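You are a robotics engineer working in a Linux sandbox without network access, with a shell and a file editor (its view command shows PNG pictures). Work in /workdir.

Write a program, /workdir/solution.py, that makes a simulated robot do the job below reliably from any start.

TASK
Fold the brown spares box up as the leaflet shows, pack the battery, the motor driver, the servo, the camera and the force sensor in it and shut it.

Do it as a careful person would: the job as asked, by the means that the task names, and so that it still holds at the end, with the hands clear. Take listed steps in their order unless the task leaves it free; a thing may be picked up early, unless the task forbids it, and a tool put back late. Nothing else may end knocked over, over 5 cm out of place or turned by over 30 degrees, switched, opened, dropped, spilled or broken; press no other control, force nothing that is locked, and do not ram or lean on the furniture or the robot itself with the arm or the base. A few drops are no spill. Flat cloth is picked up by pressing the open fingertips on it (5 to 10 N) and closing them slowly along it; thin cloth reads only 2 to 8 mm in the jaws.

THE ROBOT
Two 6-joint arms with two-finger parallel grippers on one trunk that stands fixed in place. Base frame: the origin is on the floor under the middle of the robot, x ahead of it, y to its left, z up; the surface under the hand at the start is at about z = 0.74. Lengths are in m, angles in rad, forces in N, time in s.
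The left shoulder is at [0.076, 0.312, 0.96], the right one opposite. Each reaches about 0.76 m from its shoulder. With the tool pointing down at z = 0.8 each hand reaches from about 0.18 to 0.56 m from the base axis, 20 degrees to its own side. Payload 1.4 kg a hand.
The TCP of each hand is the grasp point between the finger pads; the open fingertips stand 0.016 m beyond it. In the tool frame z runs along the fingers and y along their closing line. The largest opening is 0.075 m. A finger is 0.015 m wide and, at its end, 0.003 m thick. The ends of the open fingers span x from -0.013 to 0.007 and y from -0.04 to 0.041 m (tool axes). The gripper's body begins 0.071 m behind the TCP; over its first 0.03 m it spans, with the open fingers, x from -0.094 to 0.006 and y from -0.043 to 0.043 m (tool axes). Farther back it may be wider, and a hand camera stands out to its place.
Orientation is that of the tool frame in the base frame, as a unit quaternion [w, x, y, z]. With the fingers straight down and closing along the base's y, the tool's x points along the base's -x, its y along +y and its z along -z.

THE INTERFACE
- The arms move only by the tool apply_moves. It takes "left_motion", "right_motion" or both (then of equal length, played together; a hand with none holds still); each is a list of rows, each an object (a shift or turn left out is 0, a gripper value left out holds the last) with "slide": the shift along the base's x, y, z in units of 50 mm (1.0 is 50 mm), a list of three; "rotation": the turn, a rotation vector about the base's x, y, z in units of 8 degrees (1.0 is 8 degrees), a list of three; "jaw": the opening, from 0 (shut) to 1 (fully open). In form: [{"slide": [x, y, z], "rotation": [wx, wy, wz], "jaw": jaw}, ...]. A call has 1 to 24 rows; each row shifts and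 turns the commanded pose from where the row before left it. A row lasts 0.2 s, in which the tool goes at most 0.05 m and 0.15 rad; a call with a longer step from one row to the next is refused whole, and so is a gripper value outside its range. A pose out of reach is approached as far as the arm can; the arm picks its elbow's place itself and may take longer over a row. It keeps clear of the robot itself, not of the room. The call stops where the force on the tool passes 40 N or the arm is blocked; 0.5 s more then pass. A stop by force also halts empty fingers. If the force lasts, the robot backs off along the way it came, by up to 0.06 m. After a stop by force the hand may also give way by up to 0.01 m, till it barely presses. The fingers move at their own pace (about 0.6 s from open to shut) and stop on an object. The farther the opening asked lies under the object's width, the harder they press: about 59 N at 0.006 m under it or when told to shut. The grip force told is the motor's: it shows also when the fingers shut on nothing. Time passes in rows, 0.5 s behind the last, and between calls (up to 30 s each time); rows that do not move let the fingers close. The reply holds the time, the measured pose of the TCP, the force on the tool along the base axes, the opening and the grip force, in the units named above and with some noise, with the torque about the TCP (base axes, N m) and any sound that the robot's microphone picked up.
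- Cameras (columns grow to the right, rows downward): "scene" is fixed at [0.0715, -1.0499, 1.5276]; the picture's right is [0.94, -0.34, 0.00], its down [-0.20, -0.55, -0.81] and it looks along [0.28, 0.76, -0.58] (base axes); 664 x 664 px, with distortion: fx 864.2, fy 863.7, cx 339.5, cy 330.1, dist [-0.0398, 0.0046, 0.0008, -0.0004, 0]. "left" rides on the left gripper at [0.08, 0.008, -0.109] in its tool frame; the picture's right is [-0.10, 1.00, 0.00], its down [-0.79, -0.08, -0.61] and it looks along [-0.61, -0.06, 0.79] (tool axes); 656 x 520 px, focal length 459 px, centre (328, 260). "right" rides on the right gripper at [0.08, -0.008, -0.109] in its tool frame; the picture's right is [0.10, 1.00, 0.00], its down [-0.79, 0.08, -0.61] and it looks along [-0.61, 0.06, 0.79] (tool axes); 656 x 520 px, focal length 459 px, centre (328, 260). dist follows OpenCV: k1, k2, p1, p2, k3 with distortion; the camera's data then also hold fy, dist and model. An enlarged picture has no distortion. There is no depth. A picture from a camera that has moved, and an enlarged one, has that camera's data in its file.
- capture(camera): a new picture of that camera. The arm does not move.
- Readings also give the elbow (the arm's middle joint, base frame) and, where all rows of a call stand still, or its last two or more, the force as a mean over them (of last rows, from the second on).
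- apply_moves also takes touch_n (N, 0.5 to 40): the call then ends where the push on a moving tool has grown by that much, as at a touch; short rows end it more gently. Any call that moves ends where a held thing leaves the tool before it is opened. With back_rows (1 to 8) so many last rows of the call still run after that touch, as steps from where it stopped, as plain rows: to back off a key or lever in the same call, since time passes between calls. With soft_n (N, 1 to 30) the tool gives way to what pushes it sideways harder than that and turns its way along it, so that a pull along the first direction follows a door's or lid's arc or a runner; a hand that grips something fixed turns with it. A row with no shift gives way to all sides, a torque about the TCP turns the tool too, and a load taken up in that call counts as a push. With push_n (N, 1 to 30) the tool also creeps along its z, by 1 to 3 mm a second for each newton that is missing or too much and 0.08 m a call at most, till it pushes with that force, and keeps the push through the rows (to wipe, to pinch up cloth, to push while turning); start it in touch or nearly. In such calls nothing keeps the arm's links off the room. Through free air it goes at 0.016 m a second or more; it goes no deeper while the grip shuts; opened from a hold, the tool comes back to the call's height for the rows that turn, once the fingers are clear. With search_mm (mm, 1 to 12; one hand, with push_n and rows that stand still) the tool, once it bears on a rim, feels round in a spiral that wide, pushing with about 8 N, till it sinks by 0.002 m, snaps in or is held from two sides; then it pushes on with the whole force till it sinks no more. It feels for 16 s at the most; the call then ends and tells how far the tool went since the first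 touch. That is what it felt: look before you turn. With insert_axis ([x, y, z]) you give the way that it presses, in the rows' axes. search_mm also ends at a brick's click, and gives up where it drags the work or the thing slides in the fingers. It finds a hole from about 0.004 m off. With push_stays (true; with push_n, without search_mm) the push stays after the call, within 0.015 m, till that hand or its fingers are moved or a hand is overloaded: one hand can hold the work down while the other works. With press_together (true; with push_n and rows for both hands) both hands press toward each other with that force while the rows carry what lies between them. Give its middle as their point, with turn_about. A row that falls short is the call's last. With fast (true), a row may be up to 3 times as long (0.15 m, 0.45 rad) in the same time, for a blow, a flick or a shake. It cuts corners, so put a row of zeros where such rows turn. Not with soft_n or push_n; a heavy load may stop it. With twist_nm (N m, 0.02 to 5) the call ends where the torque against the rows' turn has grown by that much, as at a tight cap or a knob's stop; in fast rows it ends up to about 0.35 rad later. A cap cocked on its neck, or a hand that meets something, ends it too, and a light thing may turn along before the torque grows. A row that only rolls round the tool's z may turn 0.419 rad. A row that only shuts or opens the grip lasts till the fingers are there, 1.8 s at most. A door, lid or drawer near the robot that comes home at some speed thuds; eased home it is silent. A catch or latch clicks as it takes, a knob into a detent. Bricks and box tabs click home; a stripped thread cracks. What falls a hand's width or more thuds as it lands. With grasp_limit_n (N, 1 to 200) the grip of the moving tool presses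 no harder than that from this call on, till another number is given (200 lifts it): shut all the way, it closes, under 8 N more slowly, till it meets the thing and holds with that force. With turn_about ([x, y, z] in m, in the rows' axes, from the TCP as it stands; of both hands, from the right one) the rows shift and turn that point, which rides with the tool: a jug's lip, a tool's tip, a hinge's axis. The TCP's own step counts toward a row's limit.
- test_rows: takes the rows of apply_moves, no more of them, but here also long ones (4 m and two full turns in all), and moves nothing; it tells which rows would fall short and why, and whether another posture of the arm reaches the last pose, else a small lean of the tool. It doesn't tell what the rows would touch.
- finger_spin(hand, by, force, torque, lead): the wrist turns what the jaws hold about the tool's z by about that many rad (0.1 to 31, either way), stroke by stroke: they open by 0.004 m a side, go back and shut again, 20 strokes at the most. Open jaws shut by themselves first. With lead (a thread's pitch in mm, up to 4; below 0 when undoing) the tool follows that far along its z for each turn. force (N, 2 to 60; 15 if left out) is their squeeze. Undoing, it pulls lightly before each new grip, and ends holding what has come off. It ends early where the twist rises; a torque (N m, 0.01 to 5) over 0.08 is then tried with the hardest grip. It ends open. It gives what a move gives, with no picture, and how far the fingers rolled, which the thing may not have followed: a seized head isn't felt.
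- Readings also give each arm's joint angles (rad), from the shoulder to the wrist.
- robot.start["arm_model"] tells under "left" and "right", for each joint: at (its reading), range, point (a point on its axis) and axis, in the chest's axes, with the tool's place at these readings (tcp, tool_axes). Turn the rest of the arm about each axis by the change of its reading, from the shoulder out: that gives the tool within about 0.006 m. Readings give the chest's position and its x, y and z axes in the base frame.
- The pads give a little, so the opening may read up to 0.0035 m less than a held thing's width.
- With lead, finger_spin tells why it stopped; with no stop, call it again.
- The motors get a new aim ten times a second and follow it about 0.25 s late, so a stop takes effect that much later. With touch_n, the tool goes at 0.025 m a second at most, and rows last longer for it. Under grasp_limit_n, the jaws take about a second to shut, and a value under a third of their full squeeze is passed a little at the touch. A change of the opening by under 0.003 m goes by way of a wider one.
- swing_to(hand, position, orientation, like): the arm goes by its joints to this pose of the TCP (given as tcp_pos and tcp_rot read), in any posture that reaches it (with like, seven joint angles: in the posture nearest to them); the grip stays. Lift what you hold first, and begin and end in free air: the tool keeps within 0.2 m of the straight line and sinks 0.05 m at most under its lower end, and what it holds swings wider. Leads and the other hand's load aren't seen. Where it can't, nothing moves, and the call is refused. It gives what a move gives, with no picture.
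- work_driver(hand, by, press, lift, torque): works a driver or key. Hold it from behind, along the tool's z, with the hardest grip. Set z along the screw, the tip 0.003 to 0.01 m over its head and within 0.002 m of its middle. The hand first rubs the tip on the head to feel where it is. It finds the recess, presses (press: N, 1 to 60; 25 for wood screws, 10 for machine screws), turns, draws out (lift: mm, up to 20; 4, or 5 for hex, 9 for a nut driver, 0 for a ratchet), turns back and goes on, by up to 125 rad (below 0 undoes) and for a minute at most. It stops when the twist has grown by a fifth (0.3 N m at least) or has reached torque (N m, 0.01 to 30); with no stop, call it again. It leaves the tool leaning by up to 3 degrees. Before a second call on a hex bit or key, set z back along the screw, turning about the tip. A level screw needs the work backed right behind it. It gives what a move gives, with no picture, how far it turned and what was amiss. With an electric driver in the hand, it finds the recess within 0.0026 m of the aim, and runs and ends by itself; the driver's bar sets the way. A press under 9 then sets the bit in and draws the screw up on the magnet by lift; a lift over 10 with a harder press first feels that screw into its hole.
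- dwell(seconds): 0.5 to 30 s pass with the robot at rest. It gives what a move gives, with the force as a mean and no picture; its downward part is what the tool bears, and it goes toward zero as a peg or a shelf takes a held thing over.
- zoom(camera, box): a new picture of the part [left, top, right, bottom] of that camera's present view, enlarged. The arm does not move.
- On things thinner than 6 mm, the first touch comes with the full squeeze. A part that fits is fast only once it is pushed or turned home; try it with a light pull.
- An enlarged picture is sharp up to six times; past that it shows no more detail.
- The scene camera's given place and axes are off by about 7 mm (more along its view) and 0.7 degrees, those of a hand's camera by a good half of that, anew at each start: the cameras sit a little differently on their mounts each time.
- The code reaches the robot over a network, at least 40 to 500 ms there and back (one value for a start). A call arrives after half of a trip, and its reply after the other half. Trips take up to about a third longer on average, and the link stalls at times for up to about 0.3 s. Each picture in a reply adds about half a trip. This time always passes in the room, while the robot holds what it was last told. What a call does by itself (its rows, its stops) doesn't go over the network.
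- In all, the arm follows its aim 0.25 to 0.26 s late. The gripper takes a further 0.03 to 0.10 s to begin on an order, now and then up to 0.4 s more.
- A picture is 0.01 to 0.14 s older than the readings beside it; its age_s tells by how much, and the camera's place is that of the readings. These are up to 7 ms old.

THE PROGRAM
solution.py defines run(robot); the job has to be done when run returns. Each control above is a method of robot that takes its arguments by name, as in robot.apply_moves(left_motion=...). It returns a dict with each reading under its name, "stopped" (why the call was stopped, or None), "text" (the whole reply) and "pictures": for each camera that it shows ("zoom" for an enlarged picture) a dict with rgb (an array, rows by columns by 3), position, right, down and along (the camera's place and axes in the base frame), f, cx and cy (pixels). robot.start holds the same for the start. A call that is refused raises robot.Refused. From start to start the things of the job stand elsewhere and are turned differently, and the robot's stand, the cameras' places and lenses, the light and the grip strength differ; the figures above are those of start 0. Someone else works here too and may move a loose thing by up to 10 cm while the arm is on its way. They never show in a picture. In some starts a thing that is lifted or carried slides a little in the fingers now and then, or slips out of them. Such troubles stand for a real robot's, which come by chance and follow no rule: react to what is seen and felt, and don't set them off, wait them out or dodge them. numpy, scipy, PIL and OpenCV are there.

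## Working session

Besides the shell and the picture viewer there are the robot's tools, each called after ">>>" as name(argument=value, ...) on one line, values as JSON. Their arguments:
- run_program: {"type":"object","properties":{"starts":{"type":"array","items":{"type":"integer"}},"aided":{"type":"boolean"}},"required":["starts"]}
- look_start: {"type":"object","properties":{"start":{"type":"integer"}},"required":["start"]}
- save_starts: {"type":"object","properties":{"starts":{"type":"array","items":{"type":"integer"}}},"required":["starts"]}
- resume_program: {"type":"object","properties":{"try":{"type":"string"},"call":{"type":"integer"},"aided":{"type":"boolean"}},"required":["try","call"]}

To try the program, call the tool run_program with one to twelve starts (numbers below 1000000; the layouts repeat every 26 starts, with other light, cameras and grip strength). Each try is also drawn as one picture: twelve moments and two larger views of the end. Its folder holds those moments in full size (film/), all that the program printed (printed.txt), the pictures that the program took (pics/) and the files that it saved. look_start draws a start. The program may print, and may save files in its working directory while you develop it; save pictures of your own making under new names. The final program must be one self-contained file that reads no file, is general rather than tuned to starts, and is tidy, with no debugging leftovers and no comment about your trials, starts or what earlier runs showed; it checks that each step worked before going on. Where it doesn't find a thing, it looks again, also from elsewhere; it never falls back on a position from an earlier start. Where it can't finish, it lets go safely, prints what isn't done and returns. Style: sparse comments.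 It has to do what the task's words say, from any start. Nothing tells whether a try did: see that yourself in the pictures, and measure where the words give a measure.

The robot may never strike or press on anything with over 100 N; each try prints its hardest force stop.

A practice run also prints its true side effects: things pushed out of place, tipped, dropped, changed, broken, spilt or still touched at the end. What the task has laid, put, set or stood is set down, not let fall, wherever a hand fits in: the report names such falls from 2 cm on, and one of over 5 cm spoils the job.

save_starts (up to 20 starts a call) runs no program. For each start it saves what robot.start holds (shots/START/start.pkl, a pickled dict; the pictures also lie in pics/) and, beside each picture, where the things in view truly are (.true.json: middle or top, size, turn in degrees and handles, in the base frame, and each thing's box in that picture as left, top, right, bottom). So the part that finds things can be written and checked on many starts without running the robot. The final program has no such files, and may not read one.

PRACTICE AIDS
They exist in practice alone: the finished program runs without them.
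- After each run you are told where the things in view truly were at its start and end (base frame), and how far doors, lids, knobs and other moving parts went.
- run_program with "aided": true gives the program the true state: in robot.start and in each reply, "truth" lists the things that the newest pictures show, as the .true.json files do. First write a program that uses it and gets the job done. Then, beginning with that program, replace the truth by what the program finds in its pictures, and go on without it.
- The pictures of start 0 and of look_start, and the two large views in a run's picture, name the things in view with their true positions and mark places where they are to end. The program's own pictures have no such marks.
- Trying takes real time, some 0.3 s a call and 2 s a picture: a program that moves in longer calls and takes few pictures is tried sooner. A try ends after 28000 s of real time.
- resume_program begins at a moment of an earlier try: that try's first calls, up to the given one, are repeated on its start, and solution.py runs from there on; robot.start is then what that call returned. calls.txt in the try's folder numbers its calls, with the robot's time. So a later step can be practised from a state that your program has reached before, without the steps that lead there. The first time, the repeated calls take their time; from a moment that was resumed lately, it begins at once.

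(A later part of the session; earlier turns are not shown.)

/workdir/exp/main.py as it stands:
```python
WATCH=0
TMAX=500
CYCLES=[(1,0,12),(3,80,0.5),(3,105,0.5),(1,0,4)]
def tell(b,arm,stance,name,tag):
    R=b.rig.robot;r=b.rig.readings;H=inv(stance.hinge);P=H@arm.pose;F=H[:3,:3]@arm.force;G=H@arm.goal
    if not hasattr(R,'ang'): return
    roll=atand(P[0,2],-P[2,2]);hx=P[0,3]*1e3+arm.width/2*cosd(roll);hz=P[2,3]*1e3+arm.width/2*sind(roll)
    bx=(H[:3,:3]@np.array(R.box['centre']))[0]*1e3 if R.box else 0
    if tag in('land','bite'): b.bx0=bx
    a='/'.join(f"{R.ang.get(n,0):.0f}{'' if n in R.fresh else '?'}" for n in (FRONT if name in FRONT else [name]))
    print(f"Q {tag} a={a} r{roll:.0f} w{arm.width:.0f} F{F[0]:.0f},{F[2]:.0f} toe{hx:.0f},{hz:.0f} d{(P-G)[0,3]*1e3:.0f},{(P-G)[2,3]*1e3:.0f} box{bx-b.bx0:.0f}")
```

```bash
cd /workdir && sed -i 's/^TMAX=500/TMAX=1000/' exp/main.py && ./mk main && ./py -m py_compile solution.py && cat src/d_arm.py
```

```text
# The arms. Poses are those of the fingertips' middle, with the tool's axes.

DOWN = ry(180)
TIP, RAIL = mm(z=16), mm(-87, 0, -72)
LOW = np.array([-148, -88, 28, -88, -88, -118])
HIGH = np.array([148, 118, 175, 88, 88, 118])
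STIFFNESS = np.array([250, 230, 190, 19, 19, 11])
SAG = np.array([0.04, 0.1, 0.3])
# Spread of the errors: joint zeros, shoulder place, camera place and turn, sag.
SPREAD = np.r_[[2.0] * 6, [0.008] * 3, [0.004] * 3, [0.008] * 3, 0.7 * SAG]
# Balls (x, y, z, radius) that cover a finger and the rest of the hand.
FINGER_BALLS = np.array([(0, 2, -6, 6), (2, 4, -16, 7), (-13, 2, -16, 6), (0, 6, -30, 9), (-14, 3, -30, 7), (-27, 2, -30, 6), (-2, 9, -46, 12),
                         (-22, 5, -46, 9), (-41, 2, -46, 8), (-4, 11, -68, 15), (-32, 6, -68, 14), (-62, 3, -68, 12)])
HAND_BALLS = np.array([(-20, 25, -105, 25), (-20, -25, -105, 25), (-68, 25, -105, 25), (-68, -25, -105, 25),
                       (-87, 36, -94, 11), (-87, -36, -94, 11), (-44, 0, -145, 33), (-44, 0, -185, 38),
                       (40, 0, -130, 10), (88, 0, -135, 18)])


class Stopped(Failed):
    pass


class OutOfReach(Failed):
    pass


def links(side, q):
    shoulder = shift(0.06, 0.3 * side, 0.96) @ rz(q[0]) @ shift(0.02) @ ry(q[1])
    elbow = shoulder @ shift(z=0.264) @ ry(q[2] - 90)
    wrist = elbow @ shift(0.245, 0, 0.06) @ ry(q[3])
    cross = wrist @ shift(0.074) @ rz(-q[4])
    return np.array([shoulder, elbow, wrist, cross, cross @ rx(q[5]) @ shift(0.1663, 0, -0.044) @ ry(90)])


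def joints(side, tcp):
    w = apply(tcp, (-0.044, 0, -0.1663)) - (0.06, 0.3 * side, 0.96)
    q0 = atand(w[1], w[0])
    local = rz(-q0) @ tcp
    z = local[:3, 2]
    pitch, q4 = atand(-z[2], z[0]), -atand(z[1], np.hypot(z[0], z[2]))
    y = (rz(q4) @ ry(-pitch) @ local)[:3, 1]
    r, h = np.hypot(w[0], w[1]) - 0.02 - 0.074 * cosd(pitch), w[2] + 0.074 * sind(pitch)
    a, b, d = 0.264, np.hypot(0.245, 0.06), np.hypot(r, h)
    q1 = atand(r, h) - np.degrees(np.arccos(np.clip((a * a + d * d - b * b) / (2 * a * d), -1, 1)))
    bend = np.degrees(np.arccos(np.clip((d * d - a * a - b * b) / (2 * a * b), -1, 1)))
    q2 = bend + atand(0.06, 0.245)
    return np.array([q0, q1, q2, pitch - q1 - q2 + 90, q4, atand(y[2], y[1])])


def sag_torques(side, q):
    r = links(side, np.r_[0, q[1:]])[:, 0, 3]
    places = np.array([(r[0] + r[1]) / 2, (r[1] + r[2]) / 2, r[3] + 0.45 * (r[3] - r[2])])
    return np.array([np.array([12.8, 8.8, 13.9])[i:] @ (places[i:] - r[i]) for i in range(3)])


def apart(balls, others):
    distance = np.linalg.norm(balls[:, None, :3] - others[None, :, :3], axis=2)
    return (distance - balls[:, None, 3] - others[None, :, 3]).min()


class Arm:
    def __init__(self, rig, name):
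        self.rig, self.name, self.side = rig, name, 1 if name == "left" else -1
        self.errors, self.bias = np.zeros(len(SPREAD)), np.zeros(3)
        self.load = self.hold = None
        self.mount = inv(self.read()) @ View(rig.robot.start["pictures"][name]).pose
        self.opening = min(75.0, self.width)
        self.restart()

    def restart(self):
        self.sent, self.goal, self.push, self.contact, self.rows = self.read(), self.pose, np.zeros(3), TIP, []

    def resync(self):
        """At rest in free air the reading tells where the command stands, which a stop may have shifted."""
        lag = np.linalg.norm(gap(self.sent, self.read()) * (1, 1, 1, 0.1, 0.1, 0.1))
        if not self.push.any() and np.linalg.norm(self.force) < 12:
            self.sent = blend(self.sent, self.read(), 1 if lag > 0.009 else 0.15)

    def read(self):
        w, *v = self.rig.readings[f"{self.name}_tcp_rot"]
        return frame(expm(unit(v) * 2 * np.arctan2(np.linalg.norm(v), w)), self.rig.readings[f"{self.name}_tcp_pos"])

    @property
    def pose(self):
        return shift(*self.bias) @ self.true(self.read(), self.errors)

    @property
    def width(self):
        return self.rig.readings[f"{self.name}_grip_width"] * 1000

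    @property
    def force(self):
        return np.array(self.rig.readings[f"{self.name}_ft_force"])

    def drift(self, q, errors):
        return errors[:6] + np.r_[0, (SAG + errors[15:]) * sag_torques(self.side, q), 0, 0]

    def true(self, tcp, errors):
        q = joints(self.side, tcp)
        return shift(*errors[6:9]) @ links(self.side, q + self.drift(q, errors))[-1] @ TIP

    def camera(self, errors):
        return inv(TIP) @ nudged(self.mount, errors[9:15])

    def posture(self, pose):
        q = joints(self.side, shift(*-self.errors[6:9] - self.bias) @ pose @ inv(TIP))
        return q - self.drift(q, self.errors)

    def placed(self, q):
        return shift(*self.errors[6:9] + self.bias) @ links(self.side, q + self.drift(q, self.errors))[-1] @ TIP

    def believed(self, pose):
        return links(self.side, self.posture(pose))[-1] @ TIP

    def slack(self, pose):
        q = self.posture(pose)
        return min((q - LOW).min(), (HIGH - q).min(), (q[2] - LOW[2] - 5) / 2)

    def cargo(self, pose):
        return self.load.balls(pose @ inv(self.hold.frame())) if self.load else np.zeros((0, 4))

    def balls(self, pose, opening=None):
        finger = FINGER_BALLS + (0, (self.opening if opening is None else opening) / 2, 0, 0)
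        hand = np.r_[finger, finger * (1, -1, 1, 1), HAND_BALLS] / 1000
        _, elbow, wrist, _, _ = links(self.side, joints(self.side, pose @ inv(TIP)))
        forearm = np.r_[np.linspace(wrist[:3, 3], elbow[:3, 3], 5), [apply(wrist, (0.07, 0, 0.06))]]
        return np.r_[self.cargo(pose), np.c_[apply(pose, hand[:, :3]), hand[:, 3]], np.c_[forearm, [0.042] * 6]]

    def order(self, pose, push):
        """The command that takes the tip to the pose and makes the soft joints push at the point of contact."""
        q = self.posture(pose)
        if push.any():
            tips = np.array([(links(self.side, q + step)[-1] @ self.contact)[:3, 3] for step in np.r_[[[0] * 6], np.eye(6) / 100]])
            q = q + np.degrees((tips[1:] - tips[0]) / np.radians(0.01) @ push / STIFFNESS)
        q[1] -= max(0, LOW[2] - q[2]) / 2
        return links(self.side, np.clip(q, LOW, HIGH))[-1]

    def to(self, *poses, speed=0.17, push=(0, 0, 0)):
        """Queues an eased motion through the poses; the push (N) builds up on the way to the first."""
        poses = [self.goal, *poses]
        pushes = np.r_[[self.push], np.broadcast_to(push, (len(poses) - 1, 3))]
        steps = np.array([gap(a, b) for a, b in zip(poses, poses[1:])])
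        changes = [steps[:, :3] / speed, steps[:, 3:] / 0.66, np.diff(pushes, axis=0) / 60]
        times = np.r_[0, np.cumsum(np.linalg.norm(changes, axis=2).max(0) + 1e-6)]
        pace = np.convolve(np.ones(int(np.ceil(times[-1] / ROW))), np.ones(1 + int(speed / 0.05)))
        for place in np.interp(np.cumsum(pace) / pace.sum() * times[-1], times, np.arange(len(poses))):
            i = min(int(place), len(steps) - 1)
            s = place - i
            self.rows.append((nudged(poses[i], s * steps[i]), (1 - s) * pushes[i] + s * pushes[i + 1], self.opening))
        self.goal, self.push = poses[-1], pushes[-1]
        return self

    def step(self, pose):
        self.goal = pose
        return self.wait(1)

    def land(self, pose):
        return self.to(mm(z=8) @ pose, speed=0.14).to(pose, speed=0.021)

    def press(self, newtons):
        return self.to(self.goal, speed=0.05, push=(0, 0, -newtons))

    def jaw(self, opening, rows=0):
        self.opening = float(np.clip(opening, 0, 75))
        return self.wait(rows)

    def wait(self, rows):
        self.rows += [(self.goal, self.push, self.opening)] * rows
        return self

    def go(self, **options):
        self.rig.play(**options)
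        return self

    def take(self, count):
        rows = []
        for pose, push, opening in self.rows[:count]:
            step = gap(self.sent, self.order(pose, push))
            step /= max(1, np.linalg.norm(step[:3]) / 0.049, np.linalg.norm(step[3:]) / 0.148)
            self.sent = nudged(self.sent, step)
            rows.append({"slide": (step[:3] / 0.05).tolist(), "rotation": (np.degrees(step[3:]) / 8).tolist(), "jaw": opening / 75})
        return rows

    def view(self):
        view = View(self.rig.robot.capture(camera=self.name)["pictures"][self.name])
        view.arm, view.tcp, view.opening = self, view.pose @ inv(self.mount), self.width
        self.aim(view)
        mate = self.rig.other(self)
        view.hide(mate.balls(mate.pose))
        return view

    def aim(self, view):
        tip = self.true(view.tcp, self.errors)
        view.pose = tip @ self.camera(self.errors)
        view.hide_hand(tip, view.opening)

    def trust(self, view):
        """Takes over where the fitted view says the tip is."""
        bias = gap(self.true(view.tcp, self.errors), view.pose @ inv(self.camera(self.errors)))[:3]
        self.goal, self.bias = shift(*bias - self.bias) @ self.goal, bias

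    def tip_pixels(self, view, errors):
        tips = apply(inv(self.camera(errors)), [(0.006, s * (view.opening / 2000 + 0.0019), 0) for s in (-1, 1)])
        return view.centre + view.focal * tips[:, :2] / tips[:, 2:]


class Rig:
    def __init__(self, robot):
        self.robot, self.readings, self.clicks = robot, {}, 0
        self.note(robot.start)
        self.left, self.right = self.arms = Arm(self, "left"), Arm(self, "right")

    def other(self, arm):
        return self.left if arm is self.right else self.right

    def note(self, reply):
        self.readings.update(reply, pictures=None)
        self.clicks += reply.get("text", "").count("click")

    def play(self, **options):
        """Runs what both arms have queued. Card easing in the jaws stops a call, too, but not the motion."""
        arms = [arm for arm in self.arms if arm.rows or arm.push.any()]
        left = max((len(arm.rows) for arm in arms), default=0)
        for arm in arms:
            arm.wait(left - len(arm.rows))
        while left:
            count = int(np.ceil(left / np.ceil(left / 24)))
            reply = self.robot.apply_moves(**{f"{arm.name}_motion": arm.take(count) for arm in arms}, **options)
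            self.note(reply)
            trouble = reply["stopped"] or "hand out of reach" in reply["text"] and "an arm fell short"
            eased = re.search(r"row (\d+).*held thing left", reply["text"])
            if trouble and (self.left.load or self.right.load or not eased):
                for arm in self.arms:
                    arm.restart()
                raise Stopped(trouble)
            count = max(1, int(eased[1])) if eased else count
            left -= count
            for arm in self.arms:
                arm.rows, arm.sent = arm.rows[count:], arm.read() if eased else arm.sent

    def rest(self, seconds):
        self.note(self.robot.dwell(seconds=seconds))

    def calibrate(self, pose, views):
        """Fits the arms' errors to views fitted to the blank at that pose, and returns the corrected pose."""
        noise = np.diag(np.r_[[0.0006] * 3, [0.002] * 3] ** 2)
        whiten = [np.linalg.inv(np.linalg.cholesky(view.covariance[:6, :6] + noise)) for view in views]

        def unpacked(x):
            return dict(zip(self.arms, x[:-3].reshape(2, -1) * SPREAD)), shift(*x[-3:-1] / 20) @ pose @ rz(10 * x[-1])

        def misses(x):
            errors, box = unpacked(x)
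            result = []
            for view, weights in zip(views, whiten):
                arm = view.arm
                result += [*weights @ gap(arm.true(view.tcp, errors[arm]) @ arm.camera(errors[arm]), box @ view.in_box)]
                for seen, due in zip(view.tips, arm.tip_pixels(view, errors[arm])):
                    result += [] if seen is None else [*(seen - due) / 0.7]
            return np.r_[x, 2.5 * np.arcsinh(np.array(result) / 2.5)]

        guess = np.r_[self.left.errors / SPREAD, self.right.errors / SPREAD, np.zeros(3)]
        errors, box = unpacked(least_squares(misses, guess, method="lm", ftol=1e-3).x)
        for arm in self.arms:
            arm.errors, arm.bias = errors[arm], np.zeros(3)
            arm.goal = arm.true(arm.sent, arm.errors)
        return box
```

```bash
cd /workdir && cat src/e_bench.py
```

```text
# The bench: what is where, how to get about without touching it, and how to look at it.

BODY = np.array([(-1, -0.4, 0.8), (0.173, 0.4, 0.873)])
LOOKOUTS = [(0.27, 0.3, 0, 0), (0.37, 0.28, -65, 0), (0.42, 0.28, 0, 24), (0.36, 0.28, 80, 0), (0.24, 0.3, 100, 12),
            (0.47, 0.28, 80, 12), (0.47, 0.28, 0, 24), (0.47, 0.2, 0, 24), (0.36, 0.28, -100, 0), (0.24, 0.3, -60, 24)]
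PART_GRIP = 30


def off_block(balls, block):
    outside = np.maximum(block[0] - balls[:, :3], balls[:, :3] - block[1])
    return (np.linalg.norm(np.maximum(outside, 0), axis=1) + np.minimum(outside.max(1), 0) - balls[:, 3]).min()


def as_balls(points, radius):
    return np.insert(np.reshape(points, (-1, 3)), 3, radius, axis=1)


def tilted(pose, toward, deg):
    """The pose with the hand leaning about the tip toward a heading."""
    return frame((rz(toward) @ ry(deg) @ rz(-toward) @ pose)[:3, :3], pose[:3, 3])


def height(pose):
    return (pose[2, 3] - TABLE) * 1000


class Sighting:
    """What a fitted view tells about its arm's errors."""

    def __init__(self, view, box):
        self.arm, self.tcp, self.opening, self.covariance = view.arm, view.tcp, view.opening, view.covariance
        self.centre, self.focal, self.in_box = view.centre, view.focal, inv(box.pose) @ view.pose
        self.tips = [view.fingertip(guess) if view.opening > 45 else None for guess in self.arm.tip_pixels(view, self.arm.errors)]


class Bench:
    def __init__(self, robot):
        self.rig = Rig(robot)
        self.left, self.right = self.arms = self.rig.arms
        self.parts = [kind(name) for name, kind in KINDS.items()]
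        self.box, self.edge, self.lost, self.blocks = None, None, False, []

    def clearance(self, arm, pose, opening=None, cloud=None, other=True):
        balls = arm.balls(pose, opening)
        believed = arm.balls(arm.believed(pose), opening)
        gaps = [off_block(believed, BODY), *(off_block(balls, block) for block in self.blocks)]
        gaps += [apart(balls, part.balls()) for part in self.parts if part.lying]
        gaps += [z - radius - TABLE for _, _, z, radius in balls[balls[:, 3] > 0.016]]
        if cloud is not None:
            gaps += [apart(balls, as_balls(cloud, 0.003))]
        if other:
            mate = self.rig.other(arm)
            gaps += [apart(believed, mate.balls(mate.believed(mate.goal))) - 0.02]
        return min(gaps)

    def standing(self, later=()):
        cloud = np.unique(np.r_[self.box.cloud(), self.box.cloud(later)], axis=0)
        return np.r_[cloud[cloud[:, 2] > TABLE + 0.008], [(0, 0, 0)]]

    def possible(self, arm, pose, opening, other=True, cloud=None):
        other = other and self.rig.other(arm).push.any()
        return arm.slack(pose) > 1.5 and self.clearance(arm, pose, opening, cloud, other) > 0.003

    def over_bench(self, pose, opening):
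        return pose[0, 3] - abs(pose[0, 1]) * opening / 2000 > self.edge + 0.025

    def within_reach(self, arm, pose):
        shoulder = atand(0.3 * arm.side - pose[1, 3], 0.06 - pose[0, 3])
        leans = [tilted(pose, shoulder, lean) for lean in (0, 8, 16, -8, 24, -16, 32, 40, 50, 60, 75)]
        return max(leans, key=lambda leaning: min(arm.slack(leaning), 2))

    def route(self, arm, goal):
        """The lowest way to the goal that keeps clear, and by how much it fails to."""
        cloud = self.box.cloud() if self.box else None
        wanted = min(0.014, *(self.clearance(arm, pose, cloud=cloud) - 0.002 for pose in (arm.goal, goal)))
        routes = []
        detours = ((0, 0, False), (0, 0, True), (60, 0, False), (-20, 100, True), (50, 100, False))
        for (ahead, aside, straight), floor in itertools.product(detours, (0, 50, 80, 110, 150, 200, 250)):
            ends = [arm.posture(self.within_reach(arm, mm(ahead, aside * arm.side, max(0, floor - height(pose))) @ pose))
                    for pose in (arm.goal, goal)]
            way = np.array([arm.placed(q) for q in np.linspace(*ends, 2 + int(np.abs(ends[1] - ends[0]).max() / 6))])
            if straight:
                way[:, :3, 3] = np.linspace(way[0, :3, 3], way[-1, :3, 3], len(way))
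            way = [*way, goal]
            checked = way + [blend(arm.goal, way[0], 0.5), blend(way[-2], goal, 0.5)]
            routes.append((max(0, wanted - min(self.clearance(arm, pose, cloud=cloud) for pose in checked)), way))
            if not routes[-1][0]:
                break
        return min(routes, key=lambda route: route[0])

    def travel(self, arm, goal, *later):
        """Queues the way to the goal. The other hand first makes room for it and for the later poses."""
        lack, way = self.route(arm, goal)
        mate = self.rig.other(arm)
        if not mate.push.any() and min(apart(arm.balls(pose), mate.balls(mate.goal)) for pose in (*way, *later)) < 0.06:
            self.park(mate).go()
            lack, way = self.route(arm, goal)
        if lack > 0.012:
            raise OutOfReach(f"no clear way for the {arm.name} hand")
        return arm.to(*way, speed=0.23)

    def park(self, arm):
        return arm.to(*self.route(arm, on_table(0.3, 0.37 * arm.side) @ mm(z=200) @ DOWN)[1], speed=0.23)

    def scene(self):
        return View(self.rig.robot.capture(camera="scene")["pictures"]["scene"])

    def glance(self, arm):
        """Ends the queued motion, takes a picture and notes the parts that it shows."""
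        self.rig.play()
        arm.resync()
        view = arm.view()
        view.parts = []
        for part in self.parts:
            misfit, pose, size = part.sought(view)
            if misfit < 1.9 and part not in (self.left.load, self.right.load):
                part.pose, part.size, part.lying = pose, size, True
                view.parts.append(part)
        for balls in [part.balls() for part in self.parts if part.lying] + [arm.cargo(arm.pose)]:
            view.hide(balls)
        return view

    def look(self, arm, spread=0.012, swing=4):
        """Also updates the box and the hand's place from the picture."""
        view = self.glance(arm)
        self.lost = not self.box.track(view, spread, swing)
        if not self.lost:
            arm.trust(view)
        return view

    def confirm(self, arm):
        """Looks just before a touch and gives the step up if the box is not where it was planned for."""
        before = self.box.pose
        self.look(arm)
        moved = gap(before, self.box.pose)
        if self.lost or np.linalg.norm(moved[:3]) > 0.018 or abs(moved[5]) > 0.1:
            self.lost = True
            raise Stopped("the box has moved")

    def vantage(self, arm, point, above, tried, across):
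        """Cost and pose of the handiest new place from which the hand's camera shows the point, not looking across."""
        shoulder, now = atand(0.3 * arm.side - point[1], 0.06 - point[0]), arm.posture(arm.goal)
        poses = [(lean, tilted(shift(*point), shoulder, lean) @ rz(yaw) @ mm(-0.9 * above, 0, above) @ DOWN)
                 for yaw in range(0, 360, 20) for lean in (0, 12, 24, 36)]
        costs = [lean + np.abs(arm.posture(pose) - now).max() / 3 + 60 * abs(pose[:3, 0] @ across)
                 + sum(80 * max(0, pose[:3, 0] @ old[:3, 0]) ** 3 for old in tried) for lean, pose in poses]
        cloud = self.box.cloud()
        for i in np.argsort(costs):
            if height(poses[i][1]) > 45 and self.possible(arm, poses[i][1], 75, cloud=cloud + (0, 0, 0.012)):
                return costs[i], poses[i][1]
        return np.inf, None

    def face(self, point, above, tried, across=(0, 0, 0)):
        """Brings a free hand's camera to bear on the point, from another side than those tried."""
        offers = [(*self.vantage(arm, point, above, tried, across), arm) for arm in self.arms if not arm.load]
        _, pose, arm = min(offers, key=lambda offer: offer[0] + 100 * offer[2].push.any())
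        if pose is None:
            raise Failed("no camera can be brought there")
        tried.append(pose)
        self.let_go(arm)
        return self.travel(arm, pose).jaw(75, 1)

    def let_go(self, arm):
        if arm.push.any():
            arm.to(mm(z=40) @ arm.goal).go()

    def measured(self, name="base"):
        """The angle of a crease, after as many looks as it takes to see it."""
        box, tried = self.box, []
        while self.lost or name in box.unseen:
            if len(tried) == 6:
                raise Failed(f"the box's {name} is not to be seen")
            if len(tried) >= 2 and name in box.unseen:
                box.doubt[name] = 30
            if self.lost:
                self.look(self.face(box.middle("base"), 130, tried), *((0.11, 30) if len(tried) > 1 else (0.03, 8)))
            else:
                self.look(self.face(box.middle(name), 75, tried, across=box.hinge(name)[:3, 0] * ("ear" not in name)))
        return box.angle[name]

    def way_apart(self, arm):
        """A step in mm away from the other arm, if that is close."""
        mine, theirs = (hand.balls(hand.read() @ TIP) for hand in (arm, self.rig.other(arm)))
        room, step = min(((np.linalg.norm(a[:3] - b[:3]) - a[3] - b[3], a[:3] - b[:3]) for a in mine for b in theirs), key=lambda pair: pair[0])
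        return (15 * unit(step) + (0, 5 * arm.side, 0)) * (room < 0.015)

    def back_off(self):
        self.lost = True
        for attempt in range(4):
            ways = {arm: self.way_apart(arm) * (1 + attempt) for arm in self.arms}
            for arm in self.arms:
                rise = max(80 - height(arm.goal), 25 * (height(arm.goal) < 125)) * (attempt != 2)
                arm.jaw(0 if arm.load else arm.width + 12, 1).to(self.within_reach(arm, mm(*ways[arm][:2], rise) @ arm.goal), speed=0.1)
            with contextlib.suppress(Stopped):
                self.rig.play()
                if attempt != 2:
                    break
        for arm in self.arms:
            arm.resync()
            if arm.load and arm.width < 12:
                arm.load.pose, arm.load = on_table(*arm.pose[:2, 3]), None
            arm.wait(1).go(grasp_limit_n=PART_GRIP if arm.load else 200)

    def overlook(self, x, y, yaw, lean):
        for arm in self.arms:
            pose = tilted(on_table(x, y * arm.side, yaw * arm.side) @ mm(z=215) @ DOWN, 180, lean)
            lack, way = self.route(arm.jaw(0 if arm.load else 75), self.within_reach(arm, pose))
            if lack < 0.01 and self.possible(arm, way[-1], 75):
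                arm.to(*way, speed=0.23)
        return [self.glance(arm) for arm in self.arms]

    def search(self, parts):
        for lookout in LOOKOUTS[2:] + LOOKOUTS[:2]:
            if not all(part.lying for part in parts):
                self.overlook(*lookout)
        for part in parts:
            if not part.lying:
                raise Failed(f"the {part.name} is not to be seen")

    def survey(self):
        views = [View(self.rig.robot.start["pictures"]["scene"]), *self.overlook(*LOOKOUTS[0])]
        for lookout in LOOKOUTS[1:]:
            views += self.overlook(*lookout)
            score, pose = find_blank(views)
            if score > 0.5:
                break
        else:
            raise Failed("the blank is not to be seen")
        self.box = Box(pose)
        x, y, _ = apply(pose, (0, 0.07, 0))
        for ahead, z, yaw, lean, opening in ((-0.06, 90, 0, -10, 75), (0, 120, 75, 12, 52), (0, 110, -75, -5, 75)):
            for arm in self.arms:
                place = on_table(np.clip(x, 0.39, 0.45) + ahead, np.clip(y, -0.05, 0.08) + 0.15 * arm.side - 0.03 * sind(yaw))
                arm.jaw(opening).to(self.within_reach(arm, place @ mm(z=z) @ rx(lean) @ rz(yaw) @ DOWN), speed=0.23)
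            views += [self.glance(arm) for arm in self.arms]
        self.calibrate(views[1:])
        for part in self.parts:
            part.pose = None
            misfit, pose, size = min((part.sought(view) for view in views[1:]), key=lambda match: match[0])
            part.lying = misfit < 1.9
            if part.lying:
                part.pose, part.size = pose, size
        self.search(self.parts)
        nearest = min(part.pose[0, 3] for part in self.parts)
        self.edge = near_edge(views[1:], min(nearest - 0.01, x)) or min(nearest - 0.04, self.box.cloud()[:, 0].min() + 0.025)

    def calibrate(self, views):
        for spread, swing, camera, reaches in ((0.06, 12, (0.015, 4), (25, 25, 15, 10, 6, 4, 3, 3)),
                                               (0.02, 3, (0.015, 4), (15, 10, 6, 4, 3, 3))):
            pose, good = self.box.pose, []
            for view in views:
                self.box.pose = pose
                view.arm.aim(view)
                self.box.fit(view, spread, swing, camera, reaches)
                due, found = self.box.fit(view, 1e-4, 0.01, camera, (3,))
                if found.sum() > max(60, 0.8 * due.sum()):
                    good.append(Sighting(view, self.box))
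            if min(sum(view.arm is arm for view in good) for arm in self.arms) < 1:
                raise Failed("the blank's edges are not to be seen")
            self.box.pose = self.rig.calibrate(pose, good)
        for view in views:
            view.free[3:-3, 3:-3] = True
            view.arm.aim(view)
```

>>> run_program(starts=[0,1,2,3,4,5,6,7,8,9,10,11], aided=true)

```text
start 0: the program ran to its end; ended at 1003 s after 439 calls; force stops 1, the hardest at 48 N; side effects: none; picture: runs/078_start0/film.png
truly, at the start (base frame, m): brown spares box middle [0.412, -0.065, 0.741], turned 19.0 degrees; battery middle [0.443, 0.382, 0.749], turned -148.0 degrees; brown spares box inside top [0.411, -0.064, 0.743], turned 19.0 degrees; motor driver middle [0.536, 0.402, 0.749], turned 115.0 degrees; servo middle [0.472, -0.353, 0.75], turned 67.0 degrees; camera middle [0.286, -0.376, 0.75], turned 87.0 degrees; force sensor middle [0.426, 0.291, 0.749], turned -47.0 degrees; brown spares box left side middle [0.302, -0.102, 0.741], turned to 0.0 degrees (shut 90.0, open 0.0); brown spares box left front ear middle [0.338, -0.209, 0.741], turned to -0.0 degrees (shut 90.0, open 0.0); brown spares box left back ear middle [0.267, 0.002, 0.741], turned to 0.0 degrees (shut 90.0, open 0.0); brown spares box front wall middle [0.447, -0.17, 0.741], turned to -0.0 degrees (shut 90.0, open 0.0); brown spares box back wall middle [0.376, 0.04, 0.741], turned to -0.0 degrees (shut 90.0, open 0.0); brown spares box wall top middle [0.456, -0.196, 0.741], turned to -0.0 degrees (shut 90.0, open 0.0); brown spares box inner wall middle [0.464, -0.222, 0.741], turned to 0.0 degrees (shut 90.0, open 0.0); brown spares box right side middle [0.521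, -0.028, 0.741], turned to 0.0 degrees (shut 90.0, open 0.0); brown spares box left lid wing middle [0.242, 0.109, 0.741], turned to 0.0 degrees (shut 90.0, open 0.0)
truly, at the end (base frame, m): brown spares box middle [0.381, -0.04, 0.742], turned -1.0 degrees; battery middle [0.439, 0.464, 0.749], turned -180.0 degrees; brown spares box inside top [0.381, -0.038, 0.743], turned -1.0 degrees; motor driver middle [0.536, 0.402, 0.749], turned 115.0 degrees; servo middle [0.472, -0.353, 0.75], turned 67.0 degrees; camera middle [0.286, -0.376, 0.75], turned 87.0 degrees; force sensor middle [0.344, 0.465, 0.749], turned 74.0 degrees; brown spares box wall top middle [0.38, -0.123, 0.79], turned to 78.5 degrees (shut 90.0, open 0.0); brown spares box inner wall middle [0.38, -0.119, 0.767], turned to 100.5 degrees (shut 90.0, open 0.0); brown spares box front wall middle [0.38, -0.126, 0.766], turned to 89.5 degrees (shut 90.0, open 0.0); brown spares box left side middle [0.289, -0.039, 0.766], turned to 88.6 degrees (shut 90.0, open 0.0); brown spares box right side middle [0.473, -0.041, 0.766], turned to 88.6 degrees (shut 90.0, open 0.0); brown spares box left back ear middle [0.317, 0.044, 0.766], turned to 89.9 degrees (shut 90.0, open 0.0); brown spares box right back ear middle [0.447, 0.043, 0.766], turned to 88.9 degrees (shut 90.0, open 0.0); brown spares box back wall middle [0.382, 0.071, 0.742], turned to -0.1 degrees (shut 90.0, open 0.0); brown spares box lid flap middle [0.384, 0.264, 0.76], turned to 73.2 degrees (shut 90.0, open 0.0)
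truly, parts that move: brown spares box left side turns from 90 (shut) to 0 (open) degrees: 0 at the start, 0 to 140.7 on the way, 88.6 at the end; brown spares box left front ear turns from 90 (shut) to 0 (open) degrees: -0 at the start, -12.7 to 146 on the way, 89.6 at the end; brown spares box left back ear turns from 90 (shut) to 0 (open) degrees: 0 at the start, -12.7 to 172 on the way, 89.9 at the end; brown spares box front wall turns from 90 (shut) to 0 (open) degrees: -0 at the start, -1 to 92.8 on the way, 89.5 at the end; brown spares box back wall turns from 90 (shut) to 0 (open) degrees: -0 at the start, -0.5 to 2.7 on the way, -0.1 at the end; brown spares box wall top turns from 90 (shut) to 0 (open) degrees: -0 at the start, -9.6 to 80.8 on the way, 78.5 at the end; brown spares box inner wall turns from 90 (shut) to 0 (open) degrees: 0 at the start, -0.1 to 121.6 on the way, 100.5 at the end; brown spares box right side turns from 90 (shut) to 0 (open) degrees: 0 at the start, 0 to 147.6 on the way, 88.6 at the end

start 1: the program ran to its end; ended at 566 s after 261 calls; force stops 1, the hardest at 56 N; side effects: spares inner is still touched; spares right side is still touched; picture: runs/078_start1/film.png
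truly, at the start (base frame, m): brown spares box middle [0.545, 0.104, 0.741], turned 17.0 degrees; battery middle [0.515, 0.478, 0.749], turned -34.0 degrees; brown spares box inside top [0.545, 0.106, 0.743], turned 17.0 degrees; motor driver middle [0.658, 0.487, 0.749], turned -159.0 degrees; servo middle [0.411, -0.229, 0.75], turned -115.0 degrees; camera middle [0.488, -0.173, 0.75], turned -130.0 degrees; force sensor middle [0.635, 0.397, 0.749], turned 128.0 degrees; brown spares box lid flap middle [0.451, 0.407, 0.741], turned to 0.0 degrees (shut 90.0, open 0.0); brown spares box left lid wing middle [0.379, 0.282, 0.741], turned to 0.0 degrees (shut 90.0, open 0.0); brown spares box lid middle [0.481, 0.31, 0.741], turned to 0.0 degrees (shut 90.0, open 0.0)
truly, at the end (base frame, m): brown spares box middle [0.236, 0.109, 0.149], turned 155.0 degrees; battery middle [0.515, 0.478, 0.749], turned -34.0 degrees; brown spares box inside top [0.236, 0.11, 0.147], turned 155.0 degrees; motor driver middle [0.658, 0.487, 0.749], turned -159.0 degrees; servo middle [0.411, -0.229, 0.75], turned -115.0 degrees; camera middle [0.488, -0.173, 0.75], turned -130.0 degrees; force sensor middle [0.635, 0.397, 0.749], turned 128.0 degrees
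truly, parts that move: brown spares box lid flap turns from 90 (shut) to 0 (open) degrees: 0 at the start, 0 to 0.3 on the way, 0.2 at the end; brown spares box left lid wing turns from 90 (shut) to 0 (open) degrees: 0 at the start, 0 to 0.3 on the way, 0.3 at the end; brown spares box lid turns from 90 (shut) to 0 (open) degrees: 0 at the start, -0.4 to 2.5 on the way, 2.5 at the end; brown spares box left back ear turns from 90 (shut) to 0 (open) degrees: 0 at the start, -9 to 172 on the way, 90.2 at the end; brown spares box back wall turns from 90 (shut) to 0 (open) degrees: -0 at the start, -0.4 to 2.5 on the way, 2.5 at the end; brown spares box left side turns from 90 (shut) to 0 (open) degrees: 0 at the start, 0 to 138.9 on the way, 66.1 at the end; brown spares box right lid wing turns from 90 (shut) to 0 (open) degrees: 0 at the start, 0 to 0.2 on the way, 0.2 at the end; brown spares box left front ear turns from 90 (shut) to 0 (open) degrees: -0 at the start, -9 to 148.1 on the way, 78 at the end

start 2: the program ran to its end; ended at 485 s after 191 calls; force stops 0; side effects: none; picture: runs/078_start2/film.png
truly, at the start (base frame, m): brown spares box middle [0.471, -0.113, 0.741], turned -18.0 degrees; battery middle [0.364, 0.109, 0.749], turned -49.0 degrees; brown spares box inside top [0.471, -0.112, 0.743], turned -18.0 degrees; motor driver middle [0.625, 0.243, 0.749], turned 14.0 degrees; servo middle [0.374, -0.364, 0.75], turned -76.0 degrees; camera middle [0.563, -0.426, 0.75], turned 99.0 degrees; force sensor middle [0.663, 0.369, 0.749], turned 91.0 degrees; brown spares box left front ear middle [0.326, -0.184, 0.741], turned to -0.0 degrees (shut 90.0, open 0.0); brown spares box left side middle [0.361, -0.077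, 0.741], turned to 0.0 degrees (shut 90.0, open 0.0); brown spares box front wall middle [0.436, -0.218, 0.741], turned to -0.0 degrees (shut 90.0, open 0.0); brown spares box wall top middle [0.428, -0.245, 0.741], turned to -0.0 degrees (shut 90.0, open 0.0); brown spares box inner wall middle [0.419, -0.27, 0.741], turned to 0.0 degrees (shut 90.0, open 0.0); brown spares box left back ear middle [0.395, 0.027, 0.741], turned to 0.0 degrees (shut 90.0, open 0.0); brown spares box back wall middle [0.505, -0.008, 0.741], turned to -0.0 degrees (shut 90.0, open 0.0); brown spares box right front ear middle [0.546, -0.256, 0.741], turned to -0.0 degrees (shut 90.0, open 0.0); brown spares box right side middle [0.581, -0.149, 0.741], turned to 0.0 degrees (shut 90.0, open 0.0)
truly, at the end (base frame, m): brown spares box middle [0.41, 0.031, 0.741], turned -1.0 degrees; brown spares box inside top [0.41, 0.033, 0.743], turned -1.0 degrees; motor driver middle [0.538, 0.439, 0.749], turned 30.0 degrees; servo middle [0.374, -0.364, 0.75], turned -76.0 degrees; camera middle [0.563, -0.426, 0.75], turned 99.0 degrees; force sensor middle [0.663, 0.369, 0.749], turned 91.0 degrees; brown spares box left lid wing middle [0.309, 0.253, 0.742], turned to 0.6 degrees (shut 90.0, open 0.0); brown spares box lid flap middle [0.417, 0.349, 0.742], turned to 0.3 degrees (shut 90.0, open 0.0); brown spares box lid middle [0.414, 0.248, 0.742], turned to -0.1 degrees (shut 90.0, open 0.0); brown spares box left back ear middle [0.342, 0.115, 0.77], turned to 91.3 degrees (shut 90.0, open 0.0); brown spares box inner wall middle [0.407, -0.107, 0.787], turned to 56.4 degrees (shut 90.0, open 0.0); brown spares box right lid wing middle [0.52, 0.248, 0.742], turned to 0.4 degrees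 (shut 90.0, open 0.0); brown spares box back wall middle [0.412, 0.142, 0.742], turned to 0.1 degrees (shut 90.0, open 0.0); brown spares box wall top middle [0.407, -0.102, 0.762], turned to 5.0 degrees (shut 90.0, open 0.0); brown spares box left front ear middle [0.341, -0.055, 0.77], turned to 81.8 degrees (shut 90.0, open 0.0); brown spares box right back ear middle [0.48, 0.113, 0.769], turned to 90.6 degrees (shut 90.0, open 0.0)
truly, parts that move: brown spares box left front ear turns from 90 (shut) to 0 (open) degrees: -0 at the start, -10.3 to 147.9 on the way, 81.8 at the end; brown spares box left side turns from 90 (shut) to 0 (open) degrees: 0 at the start, 0 to 139.5 on the way, 79.8 at the end; brown spares box front wall turns from 90 (shut) to 0 (open) degrees: -0 at the start, -0.2 to 52.3 on the way, 23.4 at the end; brown spares box wall top turns from 90 (shut) to 0 (open) degrees: -0 at the start, -0.5 to 16.7 on the way, 5 at the end; brown spares box inner wall turns from 90 (shut) to 0 (open) degrees: 0 at the start, -0.1 to 111.6 on the way, 56.4 at the end; brown spares box left back ear turns from 90 (shut) to 0 (open) degrees: 0 at the start, -10.3 to 172 on the way, 91.3 at the end; brown spares box back wall turns from 90 (shut) to 0 (open) degrees: -0 at the start, -0.5 to 0.3 on the way, 0.1 at the end; brown spares box right front ear turns from 90 (shut) to 0 (open) degrees: -0 at the start, -23.9 to 144.6 on the way, 79.1 at the end

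start 3: the program ran to its end; ended at 923 s after 412 calls; force stops 0; side effects: none; picture: runs/078_start3/film.png
truly, at the start (base frame, m): brown spares box middle [0.538, -0.122, 0.741], turned 37.0 degrees; battery middle [0.425, 0.28, 0.749], turned 21.0 degrees; brown spares box inside top [0.537, -0.12, 0.743], turned 37.0 degrees; motor driver middle [0.615, 0.308, 0.749], turned 154.0 degrees; servo middle [0.366, -0.368, 0.75], turned -116.0 degrees; camera middle [0.355, -0.26, 0.75], turned -77.0 degrees; force sensor middle [0.669, 0.179, 0.749], turned 52.0 degrees; brown spares box left back ear middle [0.38, -0.104, 0.741], turned to 0.0 degrees (shut 90.0, open 0.0); brown spares box left side middle [0.446, -0.192, 0.741], turned to 0.0 degrees (shut 90.0, open 0.0); brown spares box left lid wing middle [0.321, -0.011, 0.741], turned to 0.0 degrees (shut 90.0, open 0.0); brown spares box back wall middle [0.471, -0.033, 0.741], turned to -0.0 degrees (shut 90.0, open 0.0); brown spares box left front ear middle [0.514, -0.281, 0.741], turned to -0.0 degrees (shut 90.0, open 0.0); brown spares box lid middle [0.408, 0.051, 0.741], turned to 0.0 degrees (shut 90.0, open 0.0); brown spares box front wall middle [0.605, -0.21, 0.741], turned to -0.0 degrees (shut 90.0, open 0.0); brown spares box wall top middle [0.622, -0.232, 0.741], turned to -0.0 degrees (shut 90.0, open 0.0); brown spares box inner wall middle [0.638, -0.253, 0.741], turned to 0.0 degrees (shut 90.0, open 0.0)
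truly, at the end (base frame, m): brown spares box middle [0.384, -0.026, 0.742], turned 1.0 degrees; motor driver middle [0.615, 0.308, 0.749], turned 154.0 degrees; servo middle [0.366, -0.368, 0.75], turned -116.0 degrees; camera middle [0.355, -0.26, 0.75], turned -77.0 degrees; force sensor middle [0.669, 0.179, 0.749], turned 52.0 degrees; brown spares box lid flap middle [0.379, 0.278, 0.76], turned to 68.8 degrees (shut 90.0, open 0.0); brown spares box left lid wing middle [0.297, 0.192, 0.76], turned to 102.7 degrees (shut 90.0, open 0.0); brown spares box lid middle [0.38, 0.19, 0.741], turned to 0.0 degrees (shut 90.0, open 0.0); brown spares box right lid wing middle [0.463, 0.195, 0.76], turned to 102.7 degrees (shut 90.0, open 0.0); brown spares box wall top middle [0.386, -0.11, 0.79], turned to 75.8 degrees (shut 90.0, open 0.0); brown spares box front wall middle [0.386, -0.113, 0.766], turned to 89.6 degrees (shut 90.0, open 0.0); brown spares box back wall middle [0.382, 0.084, 0.742], turned to -0.0 degrees (shut 90.0, open 0.0); brown spares box left back ear middle [0.318, 0.055, 0.766], turned to 90.4 degrees (shut 90.0, open 0.0); brown spares box right back ear middle [0.448, 0.058, 0.766], turned to 90.3 degrees (shut 90.0, open 0.0); brown spares box left side middle [0.292, -0.028, 0.766], turned to 88.5 degrees (shut 90.0, open 0.0); brown spares box right side middle [0.476, -0.025, 0.766], turned to 88.6 degrees (shut 90.0, open 0.0)
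truly, parts that move: brown spares box left back ear turns from 90 (shut) to 0 (open) degrees: 0 at the start, -12.1 to 172 on the way, 90.4 at the end; brown spares box left side turns from 90 (shut) to 0 (open) degrees: 0 at the start, 0 to 140.4 on the way, 88.5 at the end; brown spares box left lid wing turns from 90 (shut) to 0 (open) degrees: 0 at the start, 0 to 172 on the way, 102.7 at the end; brown spares box back wall turns from 90 (shut) to 0 (open) degrees: -0 at the start, -0.2 to 1.9 on the way, -0 at the end; brown spares box left front ear turns from 90 (shut) to 0 (open) degrees: -0 at the start, -12.1 to 147.8 on the way, 89.6 at the end; brown spares box lid turns from 90 (shut) to 0 (open) degrees: 0 at the start, -0.2 to 1.9 on the way, 0 at the end; brown spares box front wall turns from 90 (shut) to 0 (open) degrees: -0 at the start, -0.2 to 90.6 on the way, 89.6 at the end; brown spares box wall top turns from 90 (shut) to 0 (open) degrees: -0 at the start, -8 to 80.9 on the way, 75.8 at the end

start 4: the program ran to its end; ended at 1006 s after 442 calls; force stops 2, the hardest at 53 N; side effects: spares is still touched; spares back is still touched; spares left dust is still touched; picture: runs/078_start4/film.png
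truly, at the start (base frame, m): brown spares box middle [0.374, -0.024, 0.741], turned 1.0 degrees; battery middle [0.25, 0.385, 0.749], turned -69.0 degrees; brown spares box inside top [0.374, -0.022, 0.743], turned 1.0 degrees; motor driver middle [0.376, 0.496, 0.749], turned 169.0 degrees; servo middle [0.215, -0.185, 0.75], turned 145.0 degrees; camera middle [0.387, -0.269, 0.75], turned -10.0 degrees; force sensor middle [0.597, 0.242, 0.749], turned -163.0 degrees; brown spares box lid flap middle [0.366, 0.294, 0.741], turned to 0.0 degrees (shut 90.0, open 0.0); brown spares box lid middle [0.368, 0.193, 0.741], turned to 0.0 degrees (shut 90.0, open 0.0); brown spares box front wall middle [0.377, -0.134, 0.741], turned to -0.0 degrees (shut 90.0, open 0.0); brown spares box left front ear middle [0.261, -0.139, 0.741], turned to -0.0 degrees (shut 90.0, open 0.0); brown spares box left side middle [0.258, -0.027, 0.741], turned to 0.0 degrees (shut 90.0, open 0.0); brown spares box wall top middle [0.377, -0.162, 0.741], turned to -0.0 degrees (shut 90.0, open 0.0); brown spares box inner wall middle [0.378, -0.189, 0.741], turned to 0.0 degrees (shut 90.0, open 0.0); brown spares box right lid wing middle [0.474, 0.198, 0.741], turned to 0.0 degrees (shut 90.0, open 0.0); brown spares box left lid wing middle [0.263, 0.193, 0.741], turned to 0.0 degrees (shut 90.0, open 0.0)
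truly, at the end (base frame, m): brown spares box middle [0.391, -0.012, 0.741], turned -1.0 degrees; battery middle [0.255, 0.451, 0.749], turned -59.0 degrees; brown spares box inside top [0.391, -0.01, 0.743], turned -1.0 degrees; motor driver middle [0.376, 0.496, 0.749], turned 169.0 degrees; servo middle [0.215, -0.185, 0.75], turned 145.0 degrees; camera middle [0.387, -0.269, 0.75], turned -10.0 degrees; force sensor middle [0.597, 0.242, 0.749], turned -163.0 degrees; brown spares box left lid wing middle [0.327, 0.209, 0.744], turned to 172.0 degrees (shut 90.0, open 0.0); brown spares box lid middle [0.396, 0.204, 0.741], turned to -0.1 degrees (shut 90.0, open 0.0); brown spares box right back ear middle [0.458, 0.07, 0.766], turned to 90.4 degrees (shut 90.0, open 0.0); brown spares box back wall middle [0.393, 0.099, 0.741], turned to 0.1 degrees (shut 90.0, open 0.0); brown spares box right side middle [0.483, -0.014, 0.766], turned to 88.7 degrees (shut 90.0, open 0.0); brown spares box left back ear middle [0.328, 0.073, 0.766], turned to 89.8 degrees (shut 90.0, open 0.0); brown spares box lid flap middle [0.398, 0.305, 0.742], turned to 0.4 degrees (shut 90.0, open 0.0); brown spares box left side middle [0.299, -0.01, 0.766], turned to 88.7 degrees (shut 90.0, open 0.0); brown spares box right lid wing middle [0.479, 0.206, 0.76], turned to 102.4 degrees (shut 90.0, open 0.0)
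truly, parts that move: brown spares box lid flap turns from 90 (shut) to 0 (open) degrees: 0 at the start, 0 to 0.4 on the way, 0.4 at the end; brown spares box lid turns from 90 (shut) to 0 (open) degrees: 0 at the start, -0.2 to 4.8 on the way, -0.1 at the end; brown spares box front wall turns from 90 (shut) to 0 (open) degrees: -0 at the start, -0.3 to 97.2 on the way, 89.5 at the end; brown spares box left front ear turns from 90 (shut) to 0 (open) degrees: -0 at the start, -4.8 to 146.4 on the way, 89.6 at the end; brown spares box left side turns from 90 (shut) to 0 (open) degrees: 0 at the start, 0 to 136.8 on the way, 88.7 at the end; brown spares box wall top turns from 90 (shut) to 0 (open) degrees: -0 at the start, -9 to 81.9 on the way, 79.5 at the end; brown spares box inner wall turns from 90 (shut) to 0 (open) degrees: 0 at the start, 0 to 120.8 on the way, 99.6 at the end; brown spares box right lid wing turns from 90 (shut) to 0 (open) degrees: 0 at the start, 0 to 172 on the way, 102.4 at the end

start 5: the program ran to its end; ended at 572 s after 218 calls; force stops 4, the hardest at 40 N; side effects: none; picture: runs/078_start5/film.png
truly, at the start (base frame, m): brown spares box middle [0.417, 0.04, 0.741], turned -167.0 degrees; battery middle [0.638, 0.213, 0.749], turned -47.0 degrees; brown spares box inside top [0.417, 0.038, 0.743], turned -167.0 degrees; motor driver middle [0.53, 0.43, 0.749], turned 95.0 degrees; servo middle [0.284, -0.336, 0.75], turned 121.0 degrees; camera middle [0.278, -0.207, 0.75], turned 38.0 degrees; force sensor middle [0.37, 0.374, 0.749], turned -64.0 degrees; brown spares box right side middle [0.304, 0.014, 0.741], turned to 0.0 degrees (shut 90.0, open 0.0); brown spares box right back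 ear middle [0.328, -0.093, 0.741], turned to 0.0 degrees (shut 90.0, open 0.0); brown spares box right front ear middle [0.279, 0.124, 0.741], turned to -0.0 degrees (shut 90.0, open 0.0); brown spares box back wall middle [0.441, -0.068, 0.741], turned to -0.0 degrees (shut 90.0, open 0.0); brown spares box right lid wing middle [0.362, -0.197, 0.741], turned to 0.0 degrees (shut 90.0, open 0.0); brown spares box lid middle [0.465, -0.171, 0.741], turned to 0.0 degrees (shut 90.0, open 0.0); brown spares box front wall middle [0.392, 0.148, 0.741], turned to -0.0 degrees (shut 90.0, open 0.0); brown spares box wall top middle [0.386, 0.175, 0.741], turned to -0.0 degrees (shut 90.0, open 0.0); brown spares box inner wall middle [0.38, 0.201, 0.741], turned to 0.0 degrees (shut 90.0, open 0.0)
truly, at the end (base frame, m): brown spares box middle [0.377, 0.061, 0.742], turned -175.0 degrees; battery middle [0.638, 0.213, 0.749], turned -47.0 degrees; brown spares box inside top [0.377, 0.059, 0.743], turned -175.0 degrees; motor driver middle [0.53, 0.43, 0.749], turned 95.0 degrees; servo middle [0.284, -0.336, 0.75], turned 121.0 degrees; camera middle [0.504, -0.332, 0.75], turned -1.0 degrees; force sensor middle [0.37, 0.374, 0.749], turned -64.0 degrees; brown spares box inner wall middle [0.366, 0.2, 0.786], turned to 57.8 degrees (shut 90.0, open 0.0); brown spares box lid flap middle [0.403, -0.256, 0.742], turned to 0.6 degrees (shut 90.0, open 0.0); brown spares box wall top middle [0.367, 0.195, 0.761], turned to 3.5 degrees (shut 90.0, open 0.0); brown spares box front wall middle [0.369, 0.169, 0.751], turned to 22.1 degrees (shut 90.0, open 0.0); brown spares box right front ear middle [0.305, 0.142, 0.769], turned to 83.5 degrees (shut 90.0, open 0.0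); brown spares box right lid wing middle [0.29, -0.166, 0.742], turned to 0.3 degrees (shut 90.0, open 0.0); brown spares box left front ear middle [0.435, 0.153, 0.768], turned to 81.0 degrees (shut 90.0, open 0.0); brown spares box lid middle [0.395, -0.155, 0.741], turned to 0.0 degrees (shut 90.0, open 0.0); brown spares box right side middle [0.283, 0.053, 0.765], turned to 82.3 degrees (shut 90.0, open 0.0)
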